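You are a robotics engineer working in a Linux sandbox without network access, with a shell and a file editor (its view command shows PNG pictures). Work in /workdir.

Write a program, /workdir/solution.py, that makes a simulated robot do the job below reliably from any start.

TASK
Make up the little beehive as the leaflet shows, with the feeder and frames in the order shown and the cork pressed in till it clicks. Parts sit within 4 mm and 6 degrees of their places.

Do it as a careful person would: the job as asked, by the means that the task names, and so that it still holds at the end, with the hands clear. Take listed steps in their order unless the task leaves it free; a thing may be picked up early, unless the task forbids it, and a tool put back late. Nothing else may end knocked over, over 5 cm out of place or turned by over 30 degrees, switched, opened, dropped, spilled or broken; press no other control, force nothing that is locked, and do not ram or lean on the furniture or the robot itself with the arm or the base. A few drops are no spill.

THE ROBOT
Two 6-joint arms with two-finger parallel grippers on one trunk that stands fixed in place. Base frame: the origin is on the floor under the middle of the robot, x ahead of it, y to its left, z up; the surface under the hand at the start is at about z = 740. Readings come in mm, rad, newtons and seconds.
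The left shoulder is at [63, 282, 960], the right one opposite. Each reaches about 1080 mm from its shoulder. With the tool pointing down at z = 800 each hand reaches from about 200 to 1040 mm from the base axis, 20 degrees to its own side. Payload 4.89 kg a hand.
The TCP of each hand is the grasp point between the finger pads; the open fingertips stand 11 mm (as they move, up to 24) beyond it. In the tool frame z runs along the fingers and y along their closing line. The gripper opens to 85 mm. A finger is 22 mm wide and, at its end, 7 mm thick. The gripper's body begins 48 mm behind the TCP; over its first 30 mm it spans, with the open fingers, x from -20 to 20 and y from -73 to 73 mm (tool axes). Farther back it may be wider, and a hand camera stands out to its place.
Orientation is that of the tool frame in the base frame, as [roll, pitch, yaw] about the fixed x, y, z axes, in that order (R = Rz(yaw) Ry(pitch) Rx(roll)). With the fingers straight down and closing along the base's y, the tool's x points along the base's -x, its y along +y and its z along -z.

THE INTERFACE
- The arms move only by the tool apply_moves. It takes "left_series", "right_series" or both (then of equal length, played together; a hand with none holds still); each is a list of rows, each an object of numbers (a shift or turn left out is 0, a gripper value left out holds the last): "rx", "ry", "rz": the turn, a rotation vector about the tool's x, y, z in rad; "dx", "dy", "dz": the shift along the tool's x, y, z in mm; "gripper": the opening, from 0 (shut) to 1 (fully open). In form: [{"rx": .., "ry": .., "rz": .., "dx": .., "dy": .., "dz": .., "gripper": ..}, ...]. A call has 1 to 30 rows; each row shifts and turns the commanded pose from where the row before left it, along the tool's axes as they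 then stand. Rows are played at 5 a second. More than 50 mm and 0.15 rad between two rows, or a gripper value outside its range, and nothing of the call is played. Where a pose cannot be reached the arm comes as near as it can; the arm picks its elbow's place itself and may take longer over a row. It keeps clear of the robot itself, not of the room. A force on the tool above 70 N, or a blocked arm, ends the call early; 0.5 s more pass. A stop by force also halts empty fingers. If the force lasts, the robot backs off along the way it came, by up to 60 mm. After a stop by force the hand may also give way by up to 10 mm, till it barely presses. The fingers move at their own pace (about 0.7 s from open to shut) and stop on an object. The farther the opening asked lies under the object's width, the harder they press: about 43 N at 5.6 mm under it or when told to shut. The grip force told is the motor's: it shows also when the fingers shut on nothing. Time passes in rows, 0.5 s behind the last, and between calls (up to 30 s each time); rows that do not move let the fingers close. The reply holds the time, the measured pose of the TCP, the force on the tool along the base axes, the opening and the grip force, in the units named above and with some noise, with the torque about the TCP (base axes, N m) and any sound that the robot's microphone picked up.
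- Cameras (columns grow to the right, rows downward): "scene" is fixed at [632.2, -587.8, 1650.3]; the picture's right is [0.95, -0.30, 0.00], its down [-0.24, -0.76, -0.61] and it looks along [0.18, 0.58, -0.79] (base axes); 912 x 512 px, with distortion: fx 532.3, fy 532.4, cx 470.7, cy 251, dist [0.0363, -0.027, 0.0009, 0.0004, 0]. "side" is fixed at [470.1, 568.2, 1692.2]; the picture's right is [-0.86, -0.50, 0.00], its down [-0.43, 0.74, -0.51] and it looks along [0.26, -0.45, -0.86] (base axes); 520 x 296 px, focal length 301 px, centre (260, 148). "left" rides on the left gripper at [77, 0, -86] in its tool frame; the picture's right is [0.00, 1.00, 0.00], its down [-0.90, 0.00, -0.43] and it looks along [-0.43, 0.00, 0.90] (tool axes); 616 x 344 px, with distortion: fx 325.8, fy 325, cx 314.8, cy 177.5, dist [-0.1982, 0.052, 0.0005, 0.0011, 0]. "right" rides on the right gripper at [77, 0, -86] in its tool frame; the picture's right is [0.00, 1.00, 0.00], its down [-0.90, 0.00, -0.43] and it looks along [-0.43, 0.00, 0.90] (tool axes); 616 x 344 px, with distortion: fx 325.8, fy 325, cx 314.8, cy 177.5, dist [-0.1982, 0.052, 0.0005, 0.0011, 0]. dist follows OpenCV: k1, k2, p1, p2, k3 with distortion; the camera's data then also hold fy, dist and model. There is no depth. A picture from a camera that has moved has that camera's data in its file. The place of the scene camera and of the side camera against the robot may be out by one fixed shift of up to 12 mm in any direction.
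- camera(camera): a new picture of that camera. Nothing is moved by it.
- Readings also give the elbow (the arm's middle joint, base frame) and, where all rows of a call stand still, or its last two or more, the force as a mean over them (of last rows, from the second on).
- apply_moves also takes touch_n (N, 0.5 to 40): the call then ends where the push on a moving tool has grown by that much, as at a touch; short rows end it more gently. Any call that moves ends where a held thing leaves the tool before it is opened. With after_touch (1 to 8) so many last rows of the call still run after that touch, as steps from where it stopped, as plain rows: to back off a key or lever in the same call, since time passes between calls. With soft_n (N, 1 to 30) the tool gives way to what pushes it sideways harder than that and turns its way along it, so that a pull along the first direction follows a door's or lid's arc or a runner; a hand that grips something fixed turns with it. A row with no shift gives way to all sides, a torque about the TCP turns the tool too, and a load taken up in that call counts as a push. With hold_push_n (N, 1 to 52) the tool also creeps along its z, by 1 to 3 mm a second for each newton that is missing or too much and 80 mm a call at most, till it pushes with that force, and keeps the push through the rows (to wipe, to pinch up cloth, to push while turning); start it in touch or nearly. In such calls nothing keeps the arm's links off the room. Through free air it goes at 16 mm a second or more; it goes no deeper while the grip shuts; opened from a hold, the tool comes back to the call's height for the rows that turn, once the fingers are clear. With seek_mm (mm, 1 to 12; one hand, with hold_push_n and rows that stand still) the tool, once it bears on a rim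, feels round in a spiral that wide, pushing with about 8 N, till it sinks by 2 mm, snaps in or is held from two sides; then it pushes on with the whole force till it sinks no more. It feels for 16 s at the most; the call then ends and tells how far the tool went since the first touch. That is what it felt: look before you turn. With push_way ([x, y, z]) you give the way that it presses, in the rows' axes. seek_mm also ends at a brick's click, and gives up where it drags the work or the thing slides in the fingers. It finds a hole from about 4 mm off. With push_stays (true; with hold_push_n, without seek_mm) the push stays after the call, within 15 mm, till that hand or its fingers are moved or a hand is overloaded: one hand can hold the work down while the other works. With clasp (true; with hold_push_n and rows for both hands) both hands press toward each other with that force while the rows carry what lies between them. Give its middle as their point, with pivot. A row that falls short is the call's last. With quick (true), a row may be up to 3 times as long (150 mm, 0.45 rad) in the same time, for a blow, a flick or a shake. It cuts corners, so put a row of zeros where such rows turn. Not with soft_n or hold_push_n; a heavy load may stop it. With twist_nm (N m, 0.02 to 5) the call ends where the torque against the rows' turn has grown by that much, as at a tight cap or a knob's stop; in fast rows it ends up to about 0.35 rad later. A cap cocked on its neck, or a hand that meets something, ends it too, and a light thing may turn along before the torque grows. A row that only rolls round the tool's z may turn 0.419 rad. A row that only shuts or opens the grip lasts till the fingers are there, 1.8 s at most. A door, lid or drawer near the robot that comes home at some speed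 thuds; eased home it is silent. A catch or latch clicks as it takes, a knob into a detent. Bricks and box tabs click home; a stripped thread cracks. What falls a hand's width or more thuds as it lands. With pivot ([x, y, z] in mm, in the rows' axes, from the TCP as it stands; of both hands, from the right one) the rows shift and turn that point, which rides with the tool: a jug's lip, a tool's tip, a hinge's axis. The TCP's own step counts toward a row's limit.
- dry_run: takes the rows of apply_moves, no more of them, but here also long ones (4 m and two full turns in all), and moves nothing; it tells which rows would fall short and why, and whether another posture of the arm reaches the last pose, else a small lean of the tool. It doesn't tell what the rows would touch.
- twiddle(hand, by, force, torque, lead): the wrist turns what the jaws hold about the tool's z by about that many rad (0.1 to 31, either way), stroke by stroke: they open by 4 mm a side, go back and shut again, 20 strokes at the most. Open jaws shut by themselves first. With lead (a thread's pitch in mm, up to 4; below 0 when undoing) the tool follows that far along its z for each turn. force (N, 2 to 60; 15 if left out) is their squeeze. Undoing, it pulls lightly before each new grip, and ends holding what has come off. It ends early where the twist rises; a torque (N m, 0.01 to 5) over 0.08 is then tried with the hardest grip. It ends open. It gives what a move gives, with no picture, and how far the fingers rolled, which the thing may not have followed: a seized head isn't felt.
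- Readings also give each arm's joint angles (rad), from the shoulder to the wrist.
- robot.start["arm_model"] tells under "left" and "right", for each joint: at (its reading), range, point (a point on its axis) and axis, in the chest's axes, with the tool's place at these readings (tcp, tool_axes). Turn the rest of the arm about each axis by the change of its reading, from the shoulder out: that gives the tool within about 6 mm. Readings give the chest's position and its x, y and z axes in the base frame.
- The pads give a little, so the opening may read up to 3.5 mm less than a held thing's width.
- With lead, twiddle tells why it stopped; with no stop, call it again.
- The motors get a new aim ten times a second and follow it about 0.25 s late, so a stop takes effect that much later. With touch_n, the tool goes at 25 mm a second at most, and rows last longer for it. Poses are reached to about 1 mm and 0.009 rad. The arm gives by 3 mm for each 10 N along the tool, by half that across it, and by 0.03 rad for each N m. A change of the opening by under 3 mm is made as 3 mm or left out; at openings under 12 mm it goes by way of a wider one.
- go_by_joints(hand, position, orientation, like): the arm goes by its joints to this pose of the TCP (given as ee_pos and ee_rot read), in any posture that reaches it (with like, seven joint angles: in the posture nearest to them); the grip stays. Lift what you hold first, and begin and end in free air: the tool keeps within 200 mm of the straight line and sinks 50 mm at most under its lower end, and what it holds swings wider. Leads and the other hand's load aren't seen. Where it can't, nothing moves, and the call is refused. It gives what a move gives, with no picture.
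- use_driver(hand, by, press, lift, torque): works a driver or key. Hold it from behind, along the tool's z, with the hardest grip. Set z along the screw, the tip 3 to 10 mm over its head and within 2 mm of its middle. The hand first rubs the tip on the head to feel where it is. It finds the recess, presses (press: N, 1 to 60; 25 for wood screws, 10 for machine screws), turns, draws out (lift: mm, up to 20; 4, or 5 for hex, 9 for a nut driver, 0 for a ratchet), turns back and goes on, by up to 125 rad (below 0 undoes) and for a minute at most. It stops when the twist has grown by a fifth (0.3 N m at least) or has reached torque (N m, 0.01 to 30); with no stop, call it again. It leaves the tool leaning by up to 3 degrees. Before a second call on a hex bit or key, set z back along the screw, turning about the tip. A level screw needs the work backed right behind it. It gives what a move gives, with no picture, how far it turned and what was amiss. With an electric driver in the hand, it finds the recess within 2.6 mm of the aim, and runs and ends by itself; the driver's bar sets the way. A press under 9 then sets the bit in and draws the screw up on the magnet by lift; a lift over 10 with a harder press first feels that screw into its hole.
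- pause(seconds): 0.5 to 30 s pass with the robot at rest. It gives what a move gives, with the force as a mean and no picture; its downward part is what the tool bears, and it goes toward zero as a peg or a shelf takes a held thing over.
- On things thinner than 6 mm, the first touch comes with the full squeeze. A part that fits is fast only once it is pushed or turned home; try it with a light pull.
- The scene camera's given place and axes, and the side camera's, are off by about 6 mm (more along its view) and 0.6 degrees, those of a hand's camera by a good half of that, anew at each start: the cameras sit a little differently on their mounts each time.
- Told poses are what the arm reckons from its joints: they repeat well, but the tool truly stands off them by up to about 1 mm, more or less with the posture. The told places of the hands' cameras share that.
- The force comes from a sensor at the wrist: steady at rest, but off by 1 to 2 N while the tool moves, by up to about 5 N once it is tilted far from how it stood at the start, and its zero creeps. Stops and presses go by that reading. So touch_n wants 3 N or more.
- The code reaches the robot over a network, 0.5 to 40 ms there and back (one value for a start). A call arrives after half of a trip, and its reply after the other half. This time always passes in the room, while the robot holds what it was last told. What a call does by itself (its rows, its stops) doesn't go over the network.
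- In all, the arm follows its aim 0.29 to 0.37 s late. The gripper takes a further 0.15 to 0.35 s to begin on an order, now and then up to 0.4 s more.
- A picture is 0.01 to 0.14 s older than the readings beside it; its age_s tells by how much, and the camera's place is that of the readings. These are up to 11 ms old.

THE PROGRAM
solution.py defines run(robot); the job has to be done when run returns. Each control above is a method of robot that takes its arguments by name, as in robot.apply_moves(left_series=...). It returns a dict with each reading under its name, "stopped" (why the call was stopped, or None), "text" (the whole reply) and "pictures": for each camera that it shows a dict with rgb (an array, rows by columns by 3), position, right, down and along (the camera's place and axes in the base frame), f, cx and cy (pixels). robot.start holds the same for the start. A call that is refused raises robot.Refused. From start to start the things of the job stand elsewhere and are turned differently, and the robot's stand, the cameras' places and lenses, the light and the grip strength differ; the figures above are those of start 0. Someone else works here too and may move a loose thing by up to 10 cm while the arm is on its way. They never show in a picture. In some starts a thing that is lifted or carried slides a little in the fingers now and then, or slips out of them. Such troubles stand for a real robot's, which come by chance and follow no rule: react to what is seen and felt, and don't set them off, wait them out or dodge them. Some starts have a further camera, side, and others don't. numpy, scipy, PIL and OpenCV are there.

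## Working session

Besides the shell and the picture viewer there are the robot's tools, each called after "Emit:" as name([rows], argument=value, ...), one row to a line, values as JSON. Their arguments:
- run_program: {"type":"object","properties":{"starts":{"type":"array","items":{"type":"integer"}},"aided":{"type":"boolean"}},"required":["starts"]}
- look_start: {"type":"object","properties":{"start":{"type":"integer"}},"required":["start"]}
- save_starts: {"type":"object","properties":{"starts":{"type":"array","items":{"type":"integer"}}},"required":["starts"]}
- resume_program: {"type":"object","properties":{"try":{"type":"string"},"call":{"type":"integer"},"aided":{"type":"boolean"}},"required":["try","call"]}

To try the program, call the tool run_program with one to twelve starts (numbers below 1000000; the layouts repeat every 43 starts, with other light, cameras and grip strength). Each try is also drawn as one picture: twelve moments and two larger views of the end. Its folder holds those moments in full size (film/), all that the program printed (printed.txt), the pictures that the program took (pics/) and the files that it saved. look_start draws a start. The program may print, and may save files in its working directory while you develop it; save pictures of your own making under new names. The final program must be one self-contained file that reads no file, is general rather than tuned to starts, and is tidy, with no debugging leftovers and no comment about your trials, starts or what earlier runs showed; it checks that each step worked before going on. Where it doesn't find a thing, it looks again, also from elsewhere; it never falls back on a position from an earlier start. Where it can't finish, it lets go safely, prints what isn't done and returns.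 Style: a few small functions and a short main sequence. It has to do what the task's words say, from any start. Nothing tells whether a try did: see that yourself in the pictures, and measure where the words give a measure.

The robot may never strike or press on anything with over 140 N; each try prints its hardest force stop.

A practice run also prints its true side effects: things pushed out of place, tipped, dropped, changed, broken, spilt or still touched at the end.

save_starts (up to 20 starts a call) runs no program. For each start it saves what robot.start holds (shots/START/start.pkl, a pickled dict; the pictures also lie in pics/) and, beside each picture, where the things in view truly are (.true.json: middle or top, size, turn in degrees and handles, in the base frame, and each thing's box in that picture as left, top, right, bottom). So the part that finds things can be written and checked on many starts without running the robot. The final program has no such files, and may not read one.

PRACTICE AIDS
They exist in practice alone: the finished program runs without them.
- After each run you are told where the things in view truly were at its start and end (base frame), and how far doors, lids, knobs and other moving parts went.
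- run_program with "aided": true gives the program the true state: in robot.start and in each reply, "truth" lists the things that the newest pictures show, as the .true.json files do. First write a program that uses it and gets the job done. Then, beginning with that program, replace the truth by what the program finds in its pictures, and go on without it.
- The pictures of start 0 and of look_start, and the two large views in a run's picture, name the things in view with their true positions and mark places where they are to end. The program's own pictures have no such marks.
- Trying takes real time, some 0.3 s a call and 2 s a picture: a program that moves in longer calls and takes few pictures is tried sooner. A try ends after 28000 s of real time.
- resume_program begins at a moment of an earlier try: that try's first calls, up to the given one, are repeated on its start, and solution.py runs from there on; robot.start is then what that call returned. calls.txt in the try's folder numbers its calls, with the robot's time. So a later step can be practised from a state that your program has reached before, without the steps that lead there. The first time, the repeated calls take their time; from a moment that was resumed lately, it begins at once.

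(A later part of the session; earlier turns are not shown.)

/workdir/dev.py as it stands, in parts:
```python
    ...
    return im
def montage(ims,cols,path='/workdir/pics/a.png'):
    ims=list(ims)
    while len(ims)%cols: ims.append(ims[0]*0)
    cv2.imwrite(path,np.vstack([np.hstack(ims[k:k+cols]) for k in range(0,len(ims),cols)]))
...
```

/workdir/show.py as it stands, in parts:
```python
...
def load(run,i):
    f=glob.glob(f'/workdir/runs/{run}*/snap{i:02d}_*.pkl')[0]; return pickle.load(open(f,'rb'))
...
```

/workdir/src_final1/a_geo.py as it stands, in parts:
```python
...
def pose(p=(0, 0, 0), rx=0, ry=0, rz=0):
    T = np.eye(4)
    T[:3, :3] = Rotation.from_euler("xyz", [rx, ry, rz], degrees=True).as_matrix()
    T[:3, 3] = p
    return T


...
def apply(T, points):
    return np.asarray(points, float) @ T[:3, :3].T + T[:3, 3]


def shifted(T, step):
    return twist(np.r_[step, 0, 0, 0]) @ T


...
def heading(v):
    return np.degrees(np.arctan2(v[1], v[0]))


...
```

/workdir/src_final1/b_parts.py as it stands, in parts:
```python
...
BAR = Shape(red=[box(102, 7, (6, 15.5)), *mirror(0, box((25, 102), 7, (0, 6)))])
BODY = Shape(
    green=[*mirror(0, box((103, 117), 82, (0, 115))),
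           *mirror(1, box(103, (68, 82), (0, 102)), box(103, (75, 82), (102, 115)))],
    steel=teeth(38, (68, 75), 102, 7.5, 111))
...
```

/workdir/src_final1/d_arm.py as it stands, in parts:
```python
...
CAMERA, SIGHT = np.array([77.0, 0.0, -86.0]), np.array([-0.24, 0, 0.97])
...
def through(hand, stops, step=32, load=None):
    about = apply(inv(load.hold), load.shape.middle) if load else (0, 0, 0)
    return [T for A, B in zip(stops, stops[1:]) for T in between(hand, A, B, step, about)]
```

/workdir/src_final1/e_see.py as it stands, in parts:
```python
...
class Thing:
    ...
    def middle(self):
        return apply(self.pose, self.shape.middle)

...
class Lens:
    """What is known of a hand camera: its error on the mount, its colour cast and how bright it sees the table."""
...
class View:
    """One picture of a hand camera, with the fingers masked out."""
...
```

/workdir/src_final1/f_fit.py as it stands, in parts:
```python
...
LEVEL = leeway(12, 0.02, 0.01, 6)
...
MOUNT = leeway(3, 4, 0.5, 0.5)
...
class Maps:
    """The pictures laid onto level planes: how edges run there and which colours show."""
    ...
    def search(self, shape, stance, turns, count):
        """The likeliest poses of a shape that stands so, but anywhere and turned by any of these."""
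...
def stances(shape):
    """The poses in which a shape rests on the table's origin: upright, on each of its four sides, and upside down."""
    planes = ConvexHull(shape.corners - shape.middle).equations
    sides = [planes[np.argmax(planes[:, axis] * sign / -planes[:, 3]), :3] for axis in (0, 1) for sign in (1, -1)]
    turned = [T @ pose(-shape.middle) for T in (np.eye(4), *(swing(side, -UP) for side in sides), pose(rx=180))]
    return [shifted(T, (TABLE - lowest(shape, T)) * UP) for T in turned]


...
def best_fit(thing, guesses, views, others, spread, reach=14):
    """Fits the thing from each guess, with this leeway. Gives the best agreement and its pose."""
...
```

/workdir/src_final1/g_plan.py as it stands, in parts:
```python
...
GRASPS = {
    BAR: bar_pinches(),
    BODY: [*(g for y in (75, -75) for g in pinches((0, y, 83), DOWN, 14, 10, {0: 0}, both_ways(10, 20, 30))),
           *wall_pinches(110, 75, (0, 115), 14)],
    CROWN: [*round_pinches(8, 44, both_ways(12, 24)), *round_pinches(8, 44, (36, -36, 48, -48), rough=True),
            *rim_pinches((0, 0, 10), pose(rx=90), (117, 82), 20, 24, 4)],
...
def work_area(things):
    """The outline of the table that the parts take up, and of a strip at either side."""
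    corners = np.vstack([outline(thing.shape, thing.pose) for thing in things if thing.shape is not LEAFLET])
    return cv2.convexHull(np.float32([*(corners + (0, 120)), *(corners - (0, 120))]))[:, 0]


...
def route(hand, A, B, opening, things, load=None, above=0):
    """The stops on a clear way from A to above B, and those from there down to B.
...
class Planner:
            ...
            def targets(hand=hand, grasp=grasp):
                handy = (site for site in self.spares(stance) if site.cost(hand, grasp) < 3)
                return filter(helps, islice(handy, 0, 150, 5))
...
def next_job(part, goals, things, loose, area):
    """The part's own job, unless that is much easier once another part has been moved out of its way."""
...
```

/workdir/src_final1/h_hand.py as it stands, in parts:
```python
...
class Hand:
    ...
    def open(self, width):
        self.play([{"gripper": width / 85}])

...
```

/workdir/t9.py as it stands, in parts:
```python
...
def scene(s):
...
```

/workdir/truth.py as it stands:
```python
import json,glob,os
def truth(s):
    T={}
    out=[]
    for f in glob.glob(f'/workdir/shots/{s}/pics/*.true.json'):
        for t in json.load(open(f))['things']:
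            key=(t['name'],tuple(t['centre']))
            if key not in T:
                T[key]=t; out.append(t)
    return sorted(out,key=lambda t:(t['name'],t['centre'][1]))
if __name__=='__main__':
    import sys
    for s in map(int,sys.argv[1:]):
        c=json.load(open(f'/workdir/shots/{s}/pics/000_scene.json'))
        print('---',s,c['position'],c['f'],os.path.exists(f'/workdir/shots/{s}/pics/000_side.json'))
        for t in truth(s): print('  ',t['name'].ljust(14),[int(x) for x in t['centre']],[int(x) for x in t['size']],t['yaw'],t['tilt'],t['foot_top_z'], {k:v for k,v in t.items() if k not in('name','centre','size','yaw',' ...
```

Emit:
run_program(starts=[5000,5004,5008,5012,5016,5020,5024,5028,5032,5036,5040,5044])

```text
start 5000: the program ran to its end; ended at 969 s after 520 calls; force stops 0; side effects: none; picture: runs/034_start5000/film.png
truly, at the start (base frame, mm): hive floor middle [723.0, -23.0, 766.0], turned 162.0 degrees; entrance bar middle [972.0, 10.0, 748.0], turned 94.0 degrees; hive body middle [675.0, 262.0, 797.0], turned -86.0 degrees; frame feeder middle [912.0, 237.0, 801.0], turned -82.0 degrees; honey frame middle [900.0, 324.0, 800.0], turned -82.0 degrees; brood frame middle [894.0, 367.0, 800.0], turned -82.0 degrees; brood frame middle [918.0, 193.0, 800.0], turned -82.0 degrees; honey frame middle [906.0, 280.0, 800.0], turned -82.0 degrees; crown board middle [646.0, -404.0, 751.0], turned -87.0 degrees; hive roof middle [886.0, -294.0, 782.0], turned -1.0 degrees; cork stopper middle [912.0, -79.0, 753.0], turned 87.0 degrees
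truly, at the end (base frame, mm): hive floor middle [723.0, -23.0, 766.0], turned 162.0 degrees; entrance bar middle [741.0, 34.0, 772.0], turned 163.0 degrees; hive body middle [718.0, -39.0, 837.0], turned 162.0 degrees; frame feeder middle [790.0, -62.0, 844.0], turned 163.0 degrees; honey frame middle [754.0, -50.0, 843.0], turned -18.0 degrees; brood frame middle [718.0, -38.0, 843.0], turned 163.0 degrees; brood frame middle [682.0, -27.0, 843.0], turned 163.0 degrees; honey frame middle [646.0, -16.0, 843.0], turned -18.0 degrees; crown board middle [719.0, -39.0, 906.0], turned 162.0 degrees; hive roof middle [718.0, -38.0, 929.0], turned -18.0 degrees; cork stopper middle [719.0, -39.0, 919.0], turned 36.0 degrees

start 5004: the program ran to its end; ended at 945 s after 492 calls; force stops 0; side effects: none; picture: runs/034_start5004/film.png
truly, at the start (base frame, mm): hive floor middle [739.0, -3.0, 766.0], turned -86.0 degrees; entrance bar middle [875.0, 22.0, 748.0], turned 90.0 degrees; hive body middle [703.0, 329.0, 797.0], turned -74.0 degrees; frame feeder middle [922.0, -74.0, 787.0], turned 169.0 degrees; honey frame middle [923.0, 365.0, 800.0], turned -90.0 degrees; brood frame middle [923.0, 409.0, 800.0], turned -90.0 degrees; brood frame middle [924.0, 233.0, 800.0], turned -90.0 degrees; honey frame middle [924.0, 321.0, 800.0], turned -90.0 degrees; crown board middle [694.0, -280.0, 751.0], turned -95.0 degrees; hive roof middle [952.0, -330.0, 782.0], turned 3.0 degrees; cork stopper middle [936.0, 91.0, 753.0], turned 5.0 degrees; frame holder middle [924.0, 321.0, 793.0], turned -90.0 degrees
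truly, at the end (base frame, mm): hive floor middle [739.0, -4.0, 766.0], turned -86.0 degrees; entrance bar middle [680.0, -7.0, 772.0], turned 94.0 degrees; hive body middle [755.0, -3.0, 837.0], turned -86.0 degrees; frame feeder middle [749.0, 73.0, 844.0], turned 94.0 degrees; honey frame middle [753.0, 35.0, 843.0], turned -86.0 degrees; brood frame middle [757.0, -40.0, 843.0], turned -86.0 degrees; brood frame middle [756.0, -2.0, 843.0], turned -86.0 degrees; honey frame middle [760.0, -78.0, 843.0], turned -86.0 degrees; crown board middle [757.0, -3.0, 906.0], turned 94.0 degrees; hive roof middle [755.0, -2.0, 929.0], turned 94.0 degrees; cork stopper middle [757.0, -3.0, 919.0], turned -24.0 degrees

start 5008: the program ran to its end; ended at 1092 s after 739 calls; force stops 0; side effects: wh body on the floor; picture: runs/034_start5008/film.png
truly, at the start (base frame, mm): hive floor middle [610.0, -158.0, 766.0], turned -90.0 degrees; entrance bar middle [776.0, -88.0, 748.0], turned -78.0 degrees; hive body middle [577.0, 236.0, 797.0], turned -89.0 degrees; frame feeder middle [893.0, -66.0, 787.0], turned 11.0 degrees; honey frame middle [804.0, 226.0, 800.0], turned -106.0 degrees; brood frame middle [817.0, 269.0, 800.0], turned -106.0 degrees; brood frame middle [767.0, 100.0, 800.0], turned -106.0 degrees; honey frame middle [792.0, 184.0, 800.0], turned -106.0 degrees; crown board middle [565.0, -428.0, 751.0], turned -89.0 degrees; hive roof middle [799.0, -463.0, 782.0], turned -92.0 degrees; cork stopper middle [849.0, -216.0, 753.0], turned 149.0 degrees; frame holder middle [792.0, 184.0, 793.0], turned -106.0 degrees
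truly, at the end (base frame, mm): hive floor middle [610.0, -158.0, 766.0], turned -90.0 degrees; entrance bar middle [551.0, -159.0, 772.0], turned -91.0 degrees; hive body middle [422.0, -380.0, 57.0], turned 92.0 degrees; frame feeder middle [893.0, -66.0, 787.0], turned 11.0 degrees; honey frame middle [804.0, 226.0, 800.0], turned -106.0 degrees; brood frame middle [817.0, 269.0, 800.0], turned -106.0 degrees; brood frame middle [767.0, 100.0, 800.0], turned -106.0 degrees; honey frame middle [792.0, 184.0, 800.0], turned -106.0 degrees; crown board middle [565.0, -428.0, 751.0], turned -89.0 degrees; hive roof middle [799.0, -463.0, 782.0], turned -92.0 degrees; cork stopper middle [849.0, -216.0, 753.0], turned 149.0 degrees
Not done: body, feeder, brood frame, brood frame, honey frame, honey frame, crown board, cork, roof (the arm was stopped on its way).

start 5012: the program ran to its end; ended at 823 s after 441 calls; force stops 0; side effects: none; picture: runs/034_start5012/film.png
truly, at the start (base frame, mm): hive floor middle [603.0, 21.0, 766.0], turned 14.0 degrees; entrance bar middle [809.0, -9.0, 748.0], turned -113.0 degrees; hive body middle [551.0, 325.0, 797.0], turned -90.0 degrees; frame feeder middle [765.0, 266.0, 801.0], turned -89.0 degrees; honey frame middle [764.0, 354.0, 800.0], turned -89.0 degrees; brood frame middle [764.0, 398.0, 800.0], turned -89.0 degrees; brood frame middle [765.0, 222.0, 800.0], turned -89.0 degrees; honey frame middle [765.0, 310.0, 800.0], turned -89.0 degrees; crown board middle [544.0, -314.0, 751.0], turned -93.0 degrees; hive roof middle [753.0, -312.0, 782.0], turned -89.0 degrees; cork stopper middle [836.0, 132.0, 753.0], turned 77.0 degrees; frame holder middle [765.0, 310.0, 793.0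], turned -89.0 degrees
truly, at the end (base frame, mm): hive floor middle [603.0, 21.0, 766.0], turned 14.0 degrees; entrance bar middle [617.0, -36.0, 772.0], turned -166.0 degrees; hive body middle [599.0, 37.0, 837.0], turned -166.0 degrees; frame feeder middle [526.0, 18.0, 844.0], turned -166.0 degrees; honey frame middle [562.0, 28.0, 843.0], turned -166.0 degrees; brood frame middle [635.0, 47.0, 843.0], turned -166.0 degrees; brood frame middle [599.0, 37.0, 843.0], turned -165.0 degrees; honey frame middle [672.0, 55.0, 843.0], turned 14.0 degrees; crown board middle [602.0, 40.0, 906.0], turned -166.0 degrees; hive roof middle [601.0, 37.0, 929.0], turned -166.0 degrees

start 5016: the program ran to its end; ended at 1045 s after 562 calls; force stops 0; side effects: none; picture: runs/034_start5016/film.png
truly, at the start (base frame, mm): hive floor middle [766.0, -110.0, 766.0], turned -92.0 degrees; entrance bar middle [943.0, -65.0, 748.0], turned -95.0 degrees; hive body middle [665.0, 174.0, 797.0], turned -82.0 degrees; frame feeder middle [888.0, 155.0, 801.0], turned -106.0 degrees; honey frame middle [912.0, 240.0, 800.0], turned -106.0 degrees; brood frame middle [924.0, 283.0, 800.0], turned -106.0 degrees; brood frame middle [876.0, 113.0, 800.0], turned -106.0 degrees; honey frame middle [900.0, 198.0, 800.0], turned -106.0 degrees; crown board middle [672.0, -404.0, 751.0], turned -93.0 degrees; hive roof middle [891.0, -473.0, 782.0], turned -94.0 degrees; cork stopper middle [923.0, -243.0, 753.0], turned 19.0 degrees
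truly, at the end (base frame, mm): hive floor middle [767.0, -110.0, 766.0], turned -92.0 degrees; entrance bar middle [707.0, -107.0, 772.0], turned -92.0 degrees; hive body middle [784.0, -111.0, 837.0], turned 88.0 degrees; frame feeder middle [787.0, -35.0, 844.0], turned -93.0 degrees; honey frame middle [781.0, -186.0, 843.0], turned -92.0 degrees; brood frame middle [783.0, -148.0, 843.0], turned -92.0 degrees; brood frame middle [784.0, -111.0, 843.0], turned -92.0 degrees; honey frame middle [785.0, -73.0, 843.0], turned -92.0 degrees; crown board middle [785.0, -111.0, 906.0], turned -93.0 degrees; hive roof middle [785.0, -111.0, 929.0], turned -93.0 degrees; cork stopper middle [785.0, -111.0, 919.0], turned -166.0 degrees

start 5020: the program ran to its end; ended at 960 s after 514 calls; force stops 0; side effects: none; picture: runs/034_start5020/film.png
truly, at the start (base frame, mm): hive floor middle [636.0, -46.0, 766.0], turned -101.0 degrees; entrance bar middle [801.0, -74.0, 748.0], turned -88.0 degrees; hive body middle [574.0, 263.0, 797.0], turned 71.0 degrees; frame feeder middle [828.0, -30.0, 787.0], turned -1.0 degrees; honey frame middle [797.0, 325.0, 800.0], turned -89.0 degrees; brood frame middle [797.0, 369.0, 800.0], turned -89.0 degrees; brood frame middle [798.0, 193.0, 800.0], turned -89.0 degrees; honey frame middle [798.0, 281.0, 800.0], turned -89.0 degrees; crown board middle [563.0, -348.0, 751.0], turned -88.0 degrees; hive roof middle [784.0, -375.0, 782.0], turned -92.0 degrees; cork stopper middle [882.0, -68.0, 753.0], turned -35.0 degrees; frame holder middle [798.0, 281.0, 793.0], turned -89.0 degrees
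truly, at the end (base frame, mm): hive floor middle [636.0, -46.0, 766.0], turned -101.0 degrees; entrance bar middle [578.0, -35.0, 772.0], turned -101.0 degrees; hive body middle [652.0, -49.0, 837.0], turned 79.0 degrees; frame feeder middle [667.0, 26.0, 844.0], turned -101.0 degrees; honey frame middle [659.0, -12.0, 843.0], turned -101.0 degrees; brood frame middle [645.0, -86.0, 843.0], turned -101.0 degrees; brood frame middle [652.0, -49.0, 843.0], turned -101.0 degrees; honey frame middle [638.0, -124.0, 843.0], turned -101.0 degrees; crown board middle [653.0, -50.0, 906.0], turned -101.0 degrees; hive roof middle [652.0, -49.0, 929.0], turned 79.0 degrees; cork stopper middle [653.0, -50.0, 919.0], turned -164.0 degrees

start 5024: the program ran to its end; ended at 944 s after 498 calls; force stops 0; side effects: none; picture: runs/034_start5024/film.png
truly, at the start (base frame, mm): hive floor middle [582.0, -83.0, 766.0], turned -92.0 degrees; entrance bar middle [800.0, -97.0, 748.0], turned -120.0 degrees; hive body middle [580.0, 194.0, 797.0], turned -94.0 degrees; frame feeder middle [822.0, 45.0, 751.0], turned 85.0 degrees; honey frame middle [786.0, 273.0, 800.0], turned -95.0 degrees; brood frame middle [790.0, 317.0, 800.0], turned -95.0 degrees; brood frame middle [774.0, 142.0, 800.0], turned -95.0 degrees; honey frame middle [782.0, 229.0, 800.0], turned -95.0 degrees; crown board middle [577.0, -417.0, 751.0], turned 88.0 degrees; hive roof middle [809.0, -346.0, 782.0], turned 90.0 degrees; cork stopper middle [640.0, -257.0, 753.0], turned 177.0 degrees; frame holder middle [782.0, 229.0, 793.0], turned -95.0 degrees
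truly, at the end (base frame, mm): hive floor middle [582.0, -83.0, 766.0], turned -92.0 degrees; entrance bar middle [523.0, -81.0, 772.0], turned -92.0 degrees; hive body middle [598.0, -82.0, 837.0], turned -92.0 degrees; frame feeder middle [599.0, -7.0, 844.0], turned -92.0 degrees; honey frame middle [599.0, -45.0, 843.0], turned -92.0 degrees; brood frame middle [597.0, -120.0, 843.0], turned -91.0 degrees; brood frame middle [598.0, -82.0, 843.0], turned -91.0 degrees; honey frame middle [596.0, -158.0, 843.0], turned 89.0 degrees; crown board middle [598.0, -82.0, 906.0], turned -92.0 degrees; hive roof middle [597.0, -83.0, 929.0], turned -92.0 degrees; cork stopper middle [598.0, -82.0, 919.0], turned 144.0 degrees

start 5028: the program ran to its end; ended at 926 s after 511 calls; force stops 0; side effects: none; picture: runs/034_start5028/film.png
truly, at the start (base frame, mm): hive floor middle [683.0, 13.0, 766.0], turned 163.0 degrees; entrance bar middle [886.0, 7.0, 748.0], turned -93.0 degrees; hive body middle [612.0, 332.0, 797.0], turned -84.0 degrees; frame feeder middle [840.0, 271.0, 801.0], turned -81.0 degrees; honey frame middle [827.0, 357.0, 800.0], turned -81.0 degrees; brood frame middle [820.0, 401.0, 800.0], turned -81.0 degrees; brood frame middle [847.0, 227.0, 800.0], turned -81.0 degrees; honey frame middle [834.0, 314.0, 800.0], turned -81.0 degrees; crown board middle [626.0, -320.0, 751.0], turned -94.0 degrees; hive roof middle [861.0, -331.0, 782.0], turned -85.0 degrees; cork stopper middle [923.0, -131.0, 753.0], turned 66.0 degrees
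truly, at the end (base frame, mm): hive floor middle [683.0, 13.0, 766.0], turned 163.0 degrees; entrance bar middle [700.0, 70.0, 772.0], turned 163.0 degrees; hive body middle [678.0, -3.0, 837.0], turned -17.0 degrees; frame feeder middle [750.0, -25.0, 844.0], turned -17.0 degrees; honey frame middle [714.0, -14.0, 843.0], turned 164.0 degrees; brood frame middle [642.0, 8.0, 843.0], turned -17.0 degrees; brood frame middle [677.0, -3.0, 843.0], turned 163.0 degrees; honey frame middle [604.0, 19.0, 843.0], turned 163.0 degrees; crown board middle [678.0, -3.0, 906.0], turned 163.0 degrees; hive roof middle [678.0, -4.0, 929.0], turned -17.0 degrees; cork stopper middle [678.0, -3.0, 919.0], turned 47.0 degrees

start 5032: the program ran to its end; ended at 856 s after 462 calls; force stops 0; side effects: none; picture: runs/034_start5032/film.png
truly, at the start (base frame, mm): hive floor middle [604.0, 3.0, 766.0], turned -101.0 degrees; entrance bar middle [835.0, 21.0, 748.0], turned 42.0 degrees; hive body middle [578.0, 330.0, 797.0], turned -75.0 degrees; frame feeder middle [809.0, 93.0, 787.0], turned 25.0 degrees; honey frame middle [823.0, 368.0, 800.0], turned -89.0 degrees; brood frame middle [823.0, 412.0, 800.0], turned -89.0 degrees; brood frame middle [825.0, 236.0, 800.0], turned -89.0 degrees; honey frame middle [824.0, 324.0, 800.0], turned -89.0 degrees; crown board middle [573.0, -350.0, 751.0], turned 87.0 degrees; hive roof middle [795.0, -290.0, 782.0], turned -90.0 degrees; cork stopper middle [872.0, -105.0, 753.0], turned 47.0 degrees; frame holder middle [824.0, 324.0, 793.0], turned -89.0 degrees
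truly, at the end (base frame, mm): hive floor middle [604.0, 3.0, 766.0], turned -101.0 degrees; entrance bar middle [546.0, 15.0, 772.0], turned 79.0 degrees; hive body middle [621.0, 0.0, 837.0], turned -101.0 degrees; frame feeder middle [637.0, 74.0, 844.0], turned -101.0 degrees; honey frame middle [628.0, 38.0, 843.0], turned -101.0 degrees; brood frame middle [614.0, -37.0, 843.0], turned -101.0 degrees; brood frame middle [621.0, 0.0, 843.0], turned -101.0 degrees; honey frame middle [606.0, -74.0, 843.0], turned 79.0 degrees; crown board middle [622.0, -1.0, 906.0], turned -101.0 degrees; hive roof middle [622.0, 0.0, 929.0], turned 79.0 degrees; cork stopper middle [622.0, -1.0, 919.0], turned -116.0 degrees

start 5036: the program ran to its end; ended at 1176 s after 637 calls; force stops 0; side effects: none; picture: runs/034_start5036/film.png
truly, at the start (base frame, mm): hive floor middle [695.0, -19.0, 766.0], turned -93.0 degrees; entrance bar middle [865.0, -2.0, 748.0], turned -84.0 degrees; hive body middle [640.0, 347.0, 797.0], turned -71.0 degrees; frame feeder middle [928.0, -18.0, 751.0], turned 2.0 degrees; honey frame middle [864.0, 325.0, 800.0], turned -90.0 degrees; brood frame middle [864.0, 369.0, 800.0], turned -90.0 degrees; brood frame middle [864.0, 193.0, 800.0], turned -90.0 degrees; honey frame middle [864.0, 281.0, 800.0], turned -90.0 degrees; crown board middle [610.0, -365.0, 751.0], turned -93.0 degrees; hive roof middle [836.0, -356.0, 782.0], turned -90.0 degrees; cork stopper middle [900.0, -156.0, 753.0], turned -103.0 degrees; frame holder middle [864.0, 281.0, 793.0], turned -90.0 degrees
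truly, at the end (base frame, mm): hive floor middle [695.0, -19.0, 766.0], turned -93.0 degrees; entrance bar middle [636.0, -15.0, 772.0], turned -93.0 degrees; hive body middle [712.0, -20.0, 837.0], turned -94.0 degrees; frame feeder middle [717.0, 56.0, 844.0], turned -93.0 degrees; honey frame middle [714.0, 18.0, 843.0], turned -94.0 degrees; brood frame middle [712.0, -20.0, 843.0], turned -94.0 degrees; brood frame middle [710.0, -58.0, 843.0], turned -93.0 degrees; honey frame middle [707.0, -96.0, 843.0], turned -94.0 degrees; crown board middle [714.0, -21.0, 906.0], turned -94.0 degrees; hive roof middle [712.0, -20.0, 929.0], turned 87.0 degrees; cork stopper middle [714.0, -21.0, 919.0], turned 72.0 degrees

start 5040: the program ran to its end; ended at 1198 s after 635 calls; force stops 0; side effects: none; picture: runs/034_start5040/film.png
truly, at the start (base frame, mm): hive floor middle [634.0, 51.0, 766.0], turned -95.0 degrees; entrance bar middle [789.0, 79.0, 748.0], turned -92.0 degrees; hive body middle [590.0, 374.0, 797.0], turned -90.0 degrees; frame feeder middle [859.0, -4.0, 751.0], turned 169.0 degrees; honey frame middle [795.0, 426.0, 800.0], turned -98.0 degrees; brood frame middle [802.0, 470.0, 800.0], turned -98.0 degrees; brood frame middle [777.0, 296.0, 800.0], turned -98.0 degrees; honey frame middle [789.0, 383.0, 800.0], turned -98.0 degrees; crown board middle [580.0, -230.0, 751.0], turned -90.0 degrees; hive roof middle [788.0, -263.0, 782.0], turned -93.0 degrees; cork stopper middle [858.0, 174.0, 753.0], turned -23.0 degrees; frame holder middle [789.0, 383.0, 793.0], turned -98.0 degrees
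truly, at the end (base frame, mm): hive floor middle [634.0, 51.0, 766.0], turned -95.0 degrees; entrance bar middle [575.0, 56.0, 772.0], turned -95.0 degrees; hive body middle [651.0, 49.0, 837.0], turned -95.0 degrees; frame feeder middle [658.0, 124.0, 844.0], turned 85.0 degrees; honey frame middle [644.0, -26.0, 843.0], turned -95.0 degrees; brood frame middle [648.0, 11.0, 843.0], turned -95.0 degrees; brood frame middle [651.0, 49.0, 843.0], turned -95.0 degrees; honey frame middle [654.0, 86.0, 843.0], turned -95.0 degrees; crown board middle [651.0, 49.0, 906.0], turned 85.0 degrees; hive roof middle [651.0, 49.0, 929.0], turned -96.0 degrees

start 5044: the program ran to its end; ended at 915 s after 486 calls; force stops 0; side effects: none; picture: runs/034_start5044/film.png
truly, at the start (base frame, mm): hive floor middle [690.0, 63.0, 766.0], turned -110.0 degrees; entrance bar middle [905.0, 43.0, 748.0], turned 86.0 degrees; hive body middle [603.0, 352.0, 797.0], turned -92.0 degrees; frame feeder middle [934.0, 185.0, 787.0], turned 27.0 degrees; honey frame middle [842.0, 434.0, 800.0], turned -92.0 degrees; brood frame middle [844.0, 478.0, 800.0], turned -92.0 degrees; brood frame middle [837.0, 302.0, 800.0], turned -92.0 degrees; honey frame middle [840.0, 390.0, 800.0], turned -92.0 degrees; crown board middle [612.0, -230.0, 751.0], turned -90.0 degrees; hive roof middle [843.0, -276.0, 782.0], turned -92.0 degrees; cork stopper middle [958.0, 5.0, 753.0], turned 148.0 degrees; frame holder middle [840.0, 390.0, 793.0], turned -92.0 degrees
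truly, at the end (base frame, mm): hive floor middle [690.0, 63.0, 766.0], turned -110.0 degrees; entrance bar middle [634.0, 85.0, 772.0], turned 70.0 degrees; hive body middle [705.0, 57.0, 837.0], turned -110.0 degrees; frame feeder middle [730.0, 128.0, 844.0], turned 70.0 degrees; honey frame middle [679.0, -14.0, 843.0], turned -109.0 degrees; brood frame middle [692.0, 22.0, 843.0], turned -110.0 degrees; brood frame middle [704.0, 57.0, 843.0], turned -110.0 degrees; honey frame middle [717.0, 92.0, 843.0], turned -110.0 degrees; crown board middle [705.0, 59.0, 906.0], turned 70.0 degrees; hive roof middle [705.0, 56.0, 929.0], turned 70.0 degrees; cork stopper middle [705.0, 59.0, 919.0], turned 0.0 degrees
```

```bash
cd /workdir && python judge.py <<'E'
5000;floor 723 -23 766 162;bar 741 34 772 163;body 718 -39 837 162;feeder 790 -62 844 163;honey 754 -50 843 -18;brood 718 -38 843 163;brood 682 -27 843 163;honey 646 -16 843 -18;crown 719 -39 906 162;roof 718 -38 929 -18;cork 719 -39 919 36
5004;floor 739 -4 766 -86;bar 680 -7 772 94;body 755 -3 837 -86;feeder 749 73 844 94;honey 753 35 843 -86;brood 757 -40 843 -86;brood 756 -2 843 -86;honey 760 -78 843 -86;crown 757 -3 906 94;roof 755 -2 929 94;cork 757 -3 919 0
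5012;floor 603 21 766 14;bar 617 -36 772 -166;body 599 37 837 -166;feeder 526 18 844 -166;honey 562 28 843 -166;brood 635 47 843 -166;brood 599 37 843 -165;honey 672 55 843 14;crown 602 40 906 -166;roof 601 37 929 -166;cork 602 40 919 0
5016;floor 767 -110 766 -92;bar 707 -107 772 -92;body 784 -111 837 88;feeder 787 -35 844 -93;honey 781 -186 843 -92;brood 783 -148 843 -92;brood 784 -111 843 -92;honey 785 -73 843 -92;crown 785 -111 906 -93;roof 785 -111 929 -93;cork 785 -111 919 0
5020;floor 636 -46 766 -101;bar 578 -35 772 -101;body 652 -49 837 79;feeder 667 26 844 -101;honey 659 -12 843 -101;brood 645 -86 843 -101;brood 652 -49 843 -101;honey 638 -124 843 -101;crown 653 -50 906 -101;roof 652 -49 929 79;cork 653 -50 919 0
5024;floor 582 -83 766 -92;bar 523 -81 772 -92;body 598 -82 837 -92;feeder 599 -7 844 -92;honey 599 -45 843 -92;brood 597 -120 843 -91;brood 598 -82 843 -91;honey 596 -158 843 89;crown 598 -82 906 -92;roof 597 -83 929 -92;cork 598 -82 919 0
5028;floor 683 13 766 163;bar 700 70 772 163;body 678 -3 837 -17;feeder 750 -25 844 -17;honey 714 -14 843 164;brood 642 8 843 -17;brood 677 -3 843 163;honey 604 19 843 163;crown 678 -3 906 163;roof 678 -4 929 -17;cork 678 -3 919 0
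5032;floor 604 3 766 -101;bar 546 15 772 79;body 621 0 837 -101;feeder 637 74 844 -101;honey 628 38 843 -101;brood 614 -37 843 -101;brood 621 0 843 -101;honey 606 -74 843 79;crown 622 -1 906 -101;roof 622 0 929 79;cork 622 -1 919 0
5036;floor 695 -19 766 -93;bar 636 -15 772 -93;body 712 -20 837 -94;feeder 717 56 844 -93;honey 714 18 843 -94;brood 712 -20 843 -94;brood 710 -58 843 -93;honey 707 -96 843 -94;crown 714 -21 906 -94;roof 712 -20 929 87;cork 714 -21 919 0
5040;floor 634 51 766 -95;bar 575 56 772 -95;body 651 49 837 -95;feeder 658 124 844 85;honey 644 -26 843 -95;brood 648 11 843 -95;brood 651 49 843 -95;honey 654 86 843 -95;crown 651 49 906 85;roof 651 49 929 -96;cork 651 49 919 0
5044;floor 690 63 766 -110;bar 634 85 772 70;body 705 57 837 -110;feeder 730 128 844 70;honey 679 -14 843 -109;brood 692 22 843 -110;brood 704 57 843 -110;honey 717 92 843 -110;crown 705 59 906 70;roof 705 56 929 70;cork 705 59 919 0
E
ls runs/034_start5008 runs/034_start5008/film; ls runs/034_start5008/pics | wc -l; head -3 runs/034_start5008/calls.txt | cut -c1-300; grep -nE "left the tool|thud|stopp|snap" runs/034_start5008/calls.txt | cut -c1-220 | head -30
```

```text
5000 GOOD worst crown 1.2 mm, turn 1
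5004 GOOD worst brood 1.5 mm, turn 0
5012 BAD worst crown 4.1 mm, turn 1
5016 GOOD worst bar 1.6 mm, turn 1
5020 GOOD worst crown 1.0 mm, turn 0
5024 GOOD worst feeder 2.5 mm, turn 1
5028 GOOD worst honey 1.4 mm, turn 1
5032 GOOD worst feeder 2.1 mm, turn 0
5036 GOOD worst crown 2.5 mm, turn 1
5040 GOOD worst feeder 1.4 mm, turn 1
5044 GOOD worst bar 2.1 mm, turn 1
runs/034_start5008:
calls.txt
film
film.png
pics
printed.txt
solution.py

runs/034_start5008/film:
00_0s.png
01_38s.png
02_81s.png
03_120s.png
04_178s.png
05_264s.png
06_332s.png
07_483s.png
08_666s.png
09_874s.png
10_970s.png
11_1092s.png
390
1 5.5 s apply_moves
2 5.5 s dry_run
3 9.3 s apply_moves
```

View /workdir/runs/034_start5008/film.png

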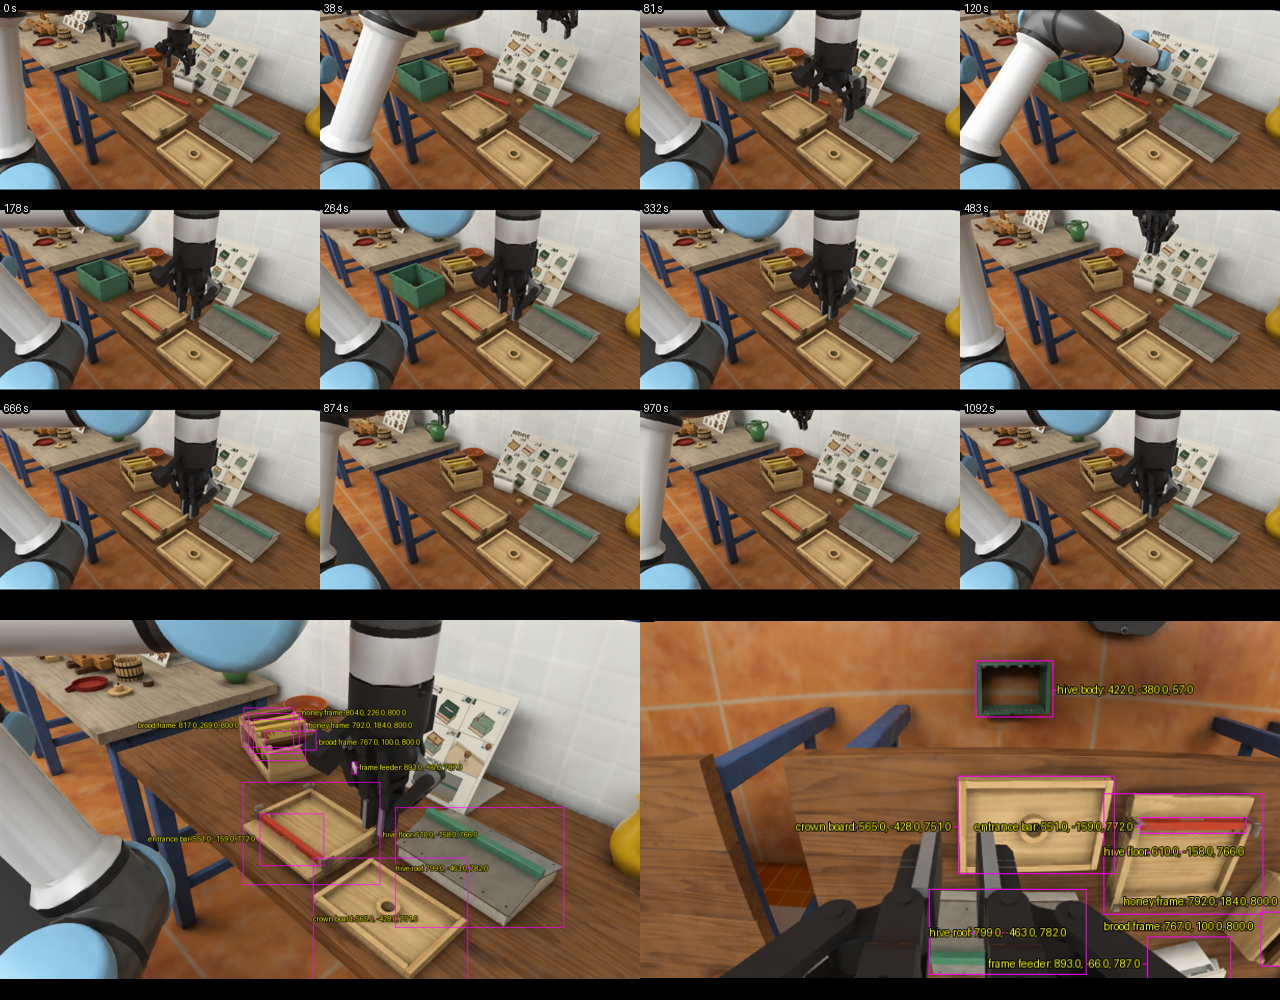

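```bash
cd /workdir && ls runs/034_start5008/pics | grep png | sed -n '1,90p' | tr '\n' ' '; echo; sed -n '85,270p' runs/034_start5008/calls.txt | awk '{printf "%s:%s%s ", $1, int($2), substr($4,1,1)}'; cat runs/034_start5008/pics/$(ls runs/034_start5008/pics | grep json | sed -n 30p); cat mont.py
```

```text
000_left.png 000_right.png 000_scene.png 000_side.png 012_left.png 015_left.png 019_left.png 022_left.png 028_right.png 032_right.png 035_right.png 039_right.png 043_right.png 049_right.png 056_left.png 062_left.png 071_right.png 073_right.png 082_right.png 089_right.png 090_left.png 092_right.png 093_left.png 106_right.png 110_right.png 117_left.png 120_left.png 125_left.png 129_left.png 132_left.png 135_left.png 141_right.png 144_right.png 147_right.png 150_right.png 156_left.png 159_left.png 163_left.png 166_left.png 169_left.png 172_left.png 178_left.png 182_left.png 185_left.png 192_right.png 194_right.png 202_right.png 211_left.png 215_left.png 218_left.png 221_left.png 226_right.png 229_right.png 233_right.png 236_right.png 243_left.png 247_left.png 250_left.png 253_left.png 258_right.png 261_right.png 267_left.png 270_left.png 276_right.png 282_left.png 288_left.png 291_left.png 294_left.png 297_left.png 304_right.png 307_right.png 310_right.png 313_right.png 318_left.png 321_left.png 328_left.png 331_left.png 334_left.png 337_left.png 342_right.png 345_right.png 349_right.png 352_right.png 357_left.png 360_left.png 366_left.png 370_left.png 373_left.png 376_left.png 381_right.png 
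85:162a 86:162c 87:162d 88:168a 89:168c 90:171d 91:176a 92:177a 93:177d 94:182a 95:182c 96:188a 97:188c 98:188d 99:193a 100:193d 101:195a 102:195c 103:195d 104:198a 105:198c 106:198d 107:201a 108:201c 109:201d 110:203a 111:203c 112:203d 113:208a 114:208d 115:210a 116:210c 117:210d 118:213a 119:213c 120:213d 121:216a 122:216c 123:216d 124:218a 125:218c 126:221d 127:225a 128:225d 129:231a 130:231c 131:231d 132:234a 133:234c 134:234d 135:238a 136:238c 137:238d 138:242a 139:242c 140:242d 141:245a 142:245c 143:246d 144:249a 145:249c 146:264d 147:270a 148:270d 149:274a 150:274c 151:274d 152:279a 153:279c 154:280d 155:285a 156:285c 157:286d 158:291a 159:293a 160:293d 161:299a 162:299c 163:305a 164:305c 165:306a 166:308a 167:309a 168:311a 169:313a 170:315a 171:315c 172:315d 173:317a 174:319a 175:321a 176:321d 177:326a 178:326d 179:329a 180:329c 181:329d 182:332a 183:332c 184:332d 185:335a 186:335c 187:335d 188:337a 189:337c 190:337d 191:342a 192:342d 193:345a 194:345c 195:345d 196:347a 197:347c 198:347d 199:350a 200:350c 201:350d 202:353a 203:353c 204:356d 205:361a 206:361d 207:367a 208:367d 209:368a 210:368c 211:369d 212:372a 213:372c 214:372d 215:376a 216:376c 217:376d 218:379a 219:380c 220:380d 221:384a 222:384d 223:388a 224:388c 225:388d 226:392a 227:392c 228:406d 229:411a 230:411d 231:417a 232:417c 233:417d 234:422a 235:422c 236:422d 237:426a 238:426d 239:430a 240:430c 241:447d 242:452a 243:452d 244:458a 245:458c 246:458d 247:458d 248:463a 249:463d 250:466a 251:466c 252:466d 253:469a 254:469c 255:469d 256:472a 257:472c 258:472d 259:474a 260:474c 261:474d 262:478a 263:480a 264:480d 265:482a 266:482c 267:482d 268:485a 269:485c 270:485d {"position": [624.7, 88.5, 1198.4], "right": [0.0514, 0.9987, 0.0025], "down": [0.7679, -0.0411, 0.6392], "along": [0.6385, -0.0309, -0.769],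 "f": 325.8, "cx": 314.8, "cy": 177.5, "fy": 325.0, "dist": [-0.1982, 0.052, 0.0005, 0.0011, 0], "model": "radial", "age_s": 0.03}import sys,json,numpy as np
from PIL import Image,ImageDraw
from truth import truth
def crop(s,name,cam='scene',r=110,size=440):
    im=Image.open(f'shots/{s}/pics/000_{cam}.png')
    b=[t for t in json.load(open(f'shots/{s}/pics/000_{cam}.true.json'))['things'] if t['name']==name]
    if not b: return Image.new('RGB',(size,size))
    b=b[0]['box']; cx,cy=(b[0]+b[2])/2,(b[1]+b[3])/2
    c=im.crop((cx-r,cy-r,cx+r,cy+r)).resize((size,size),Image.LANCZOS)
    ImageDraw.Draw(c).text((5,5),str(s),fill=(255,255,0)); return c
if __name__=='__main__':
    L=[(2,'frame feeder'),(5,'frame feeder'),(26,'frame feeder'),(36,'frame feeder'),(38,'frame feeder'),(41,'entrance bar'),(19,'cork stopper'),(35,'frame feeder'),(23,'frame feeder'),(9,'frame feeder'),(12,'hive roof'),(42,'cork stopper')]
    im=Image.new('RGB',(400*4,400*3))
    for i,(s,n) in enumerate(L): im.paste(crop(s,n,size=400),((i%4)*400,(i//4)*400))
    im.save('pics/m.png')
```

```bash
cd /workdir && cat > pm.py <<'E'
# pm.py RUNDIR scale cols idx... : montage of a run's own pictures, by their order
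import sys,glob,cv2,numpy as np
P=sorted(p for p in glob.glob(f'runs/{sys.argv[1]}*/pics/*.png') if '/000_' not in p); sc=float(sys.argv[2]); c=int(sys.argv[3]); ims=[]
for a in sys.argv[4:]:
    p=P[int(a)]; im=cv2.resize(cv2.imread(p),None,fx=sc,fy=sc,interpolation=cv2.INTER_AREA if sc<1 else cv2.INTER_CUBIC); cv2.putText(im,a+' '+p.split('/')[-1][:-4],(4,16),0,.5,(0,255,255),1); ims.append(im)
ims+=[ims[0]*0]*(-len(ims)%c); cv2.imwrite('pics/a.png',np.vstack([np.hstack(ims[i:i+c]) for i in range(0,len(ims),c)]))
E
grep -n camera runs/034_start5008/calls.txt | awk '{printf "%d:%ds ", NR-1, $2}' | cut -c1-800; python pm.py 034_start5008 0.52 4 21 22 23 24 25 26 38 39 40 41 42 43 44 45 46 47
```

```text
0:20s 1:22s 2:25s 3:27s 4:35s 5:37s 6:40s 7:42s 8:67s 9:75s 10:87s 11:95s 12:113s 13:118s 14:127s 15:137s 16:137s 17:140s 18:140s 19:162s 20:168s 21:182s 22:188s 23:195s 24:198s 25:201s 26:203s 27:210s 28:213s 29:216s 30:218s 31:231s 32:234s 33:238s 34:242s 35:245s 36:249s 37:274s 38:279s 39:285s 40:299s 41:305s 42:315s 43:329s 44:332s 45:335s 46:337s 47:345s 48:347s 49:350s 50:353s 51:368s 52:372s 53:376s 54:380s 55:388s 56:392s 57:417s 58:422s 59:430s 60:458s 61:466s 62:469s 63:472s 64:474s 65:482s 66:485s 67:488s 68:490s 69:504s 70:508s 71:515s 72:518s 73:521s 74:523s 75:529s 76:532s 77:535s 78:537s 79:551s 80:554s 81:561s 82:564s 83:567s 84:569s 85:577s 86:580s 87:582s 88:585s 89:600s 90:603s 91:611s 92:614s 93:617s 94:619s 95:626s 96:629s 97:632s 98:634s 99:649s 100:652s 101:660s 102:
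```

View /workdir/pics/a.png

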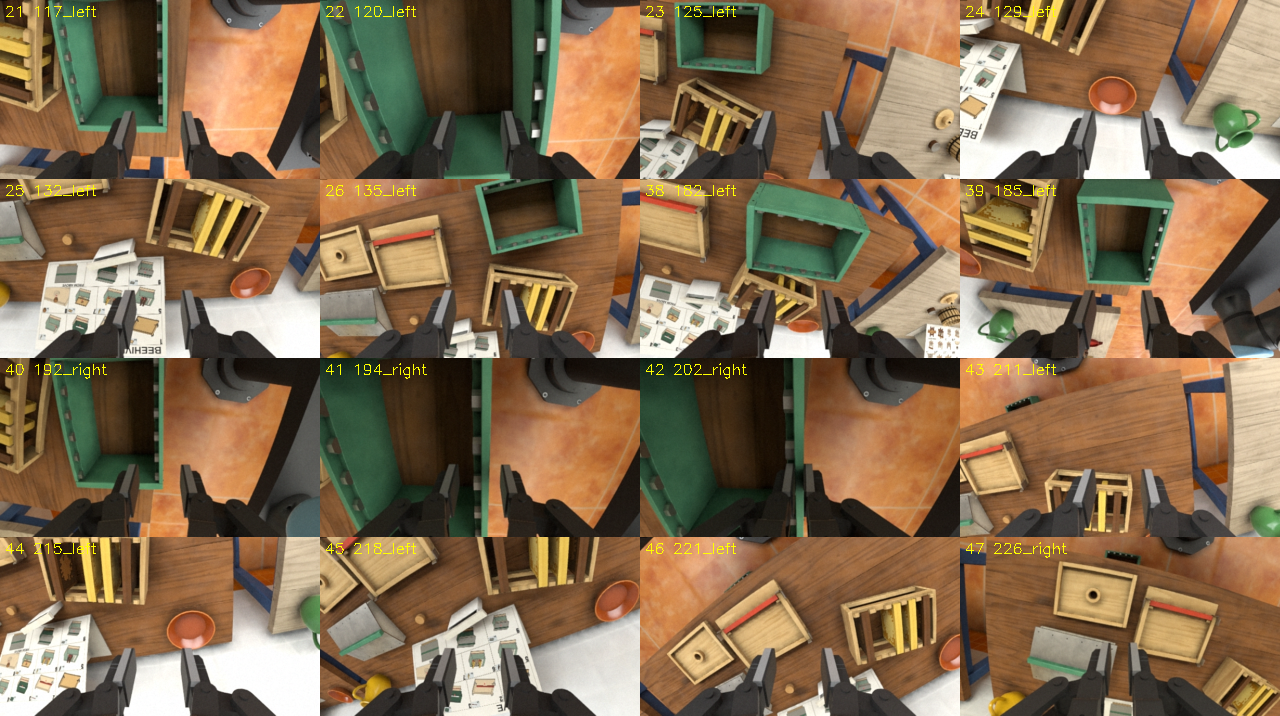

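```bash
cd /workdir && cat > t49.py <<'E'
from t9 import *
import json
def mk(path,op):
    j=json.load(open(path+'.json')); j['rgb']=cv2.imread(path+'.png')[:,:,::-1]
    C=np.eye(4); C[:3,:3]=np.array([j['right'],j['down'],j['along']]).T; C[:3,3]=j['position']
    M=np.eye(4); M[:3,:3]=np.array([[0,1,0],[-.904,0,-.427],[-.427,0,.904]]).T; M[:3,3]=CAMERA
    tool=C@inv(M); return View(j,Lens(MOUNT),tool,op),tool
if __name__=='__main__':
    R='runs/034_start5008/pics/'
    v,tool=mk(R+'202_right',14); print('tool at lift',tool[:3,3].round(),tool[:3,2].round(2),heading(tool[:3,0]))
    th=scene(20); fl=[t for t in th if t.name=='hive floor'][0]; b=[t for t in th if t.shape is BODY][0]; bar=[t for t in th if t.shape is BAR][0]
    bar.pose=fl.pose@pose((0,-76,24)); print('body at start',b.middle)
    oth=[t for t in th if t is not b]; V=[mk(R+n,85)[0] for n in ('182_left','185_left')]
    s,b.pose=best_fit(b,Maps(V,(300,0),(800,450)).search(BODY,stances(BODY)[0],range(0,180,4),3),V,oth,LEVEL); print('body moved',s,b.middle.round(),heading(b.pose[:3,0]))
    loose=[t for t in th if t.shape in GRASPS and t is not bar]; area=work_area(scene(20)); goals=[fl.pose@pose((0,0,40),rz=a) for a in (0,180)]
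    for k in range(3):
        j=next_job(b,goals,th,loose,area); b.failed.append((j.hand,j.grasp)); ld=copy(b); ld.hold=j.grasp.hold; S=shifted(b.pose,j.source.lift)@ld.hold
        print(j.hand,round(j.cost,1),j.final,'tool',S[:3,3].round(),S[:3,2].round(2))
        for t in islice(j.targets(),2):
            w=route(j.hand,S,shifted(t.pose,t.lift)@ld.hold,14,oth,ld)
            if w: print('  ',[tuple(apply(T@inv(ld.hold),BODY.middle).round().astype(int).tolist()) for T in through(j.hand,[S,*w[0]],24,ld)][::2]); break
E
python t49.py
```

```text
tool at lift [455. 196. 872.] [ 0.  0. -1.] -84.26276269655322
body at start [577.  236.  797.5]
body moved 0.6219674702265927 [526. 197. 798.] 96.08640856357238
left 0.4 True tool [451. 189. 871.] [-0. -0. -1.]
   [(526, 197, 823), (538, 154, 823), (550, 112, 823), (550, 112, 861), (550, 112, 914), (554, 98, 929), (564, 62, 929), (580, 8, 929), (597, -54, 929), (612, -108, 929), (623, -144, 929)]
right 0.4 True tool [451. 189. 871.] [-0. -0. -1.]
   [(526, 197, 823), (538, 154, 823), (550, 112, 823), (550, 112, 861), (550, 112, 914), (554, 98, 929), (564, 62, 929), (580, 8, 929), (597, -54, 929), (612, -108, 929), (623, -144, 929)]
left 0.4 True tool [451. 189. 871.] [-0. -0. -1.]
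   [(526, 197, 823), (538, 154, 823), (550, 112, 823), (550, 112, 861), (550, 112, 914), (554, 98, 929), (564, 62, 929), (580, 8, 929), (597, -54, 929), (612, -108, 929), (623, -144, 929)]
```

```bash
cd /workdir && sed -n '158,182p' runs/034_start5008/calls.txt | tr '\n' ';'; echo; grep -c camera runs/034_start5008/calls.txt; ls runs/034_start5008/pics/*.png | wc -l; tail -3 runs/034_start5008/calls.txt; python - <<'E'
import cv2,numpy as np,glob
F=sorted(glob.glob('/workdir/runs/034_start5008/film/*'))
a=[cv2.resize(cv2.imread(f),(616,344)) for f in F[5:7]]
P='/workdir/runs/034_start5008/pics/'
b=[cv2.imread(P+n+'.png') for n in ('202_right','211_left')]
cv2.imwrite('/workdir/pics/a.png',np.vstack([np.hstack(a),np.hstack(b)]))
E
```

```text
158 291.9 s apply_moves;159 293.1 s apply_moves;160 293.2 s dry_run;161 299.0 s apply_moves;162 299.0 s camera;163 305.3 s apply_moves;164 305.3 s camera;165 306.9 s apply_moves;166 308.1 s apply_moves;167 309.3 s apply_moves;168 311.6 s apply_moves;169 313.1 s apply_moves;170 315.1 s apply_moves;171 315.1 s camera;172 315.3 s dry_run;173 317.8 s apply_moves;174 319.0 s apply_moves;175 321.4 s apply_moves;176 321.5 s dry_run;177 326.9 s apply_moves;178 326.9 s dry_run;179 329.7 s apply_moves;180 329.7 s camera;181 329.8 s dry_run;182 332.4 s apply_moves;
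191
195
737 1087.8 s dry_run
738 1087.8 s dry_run
739 1092.4 s apply_moves
```

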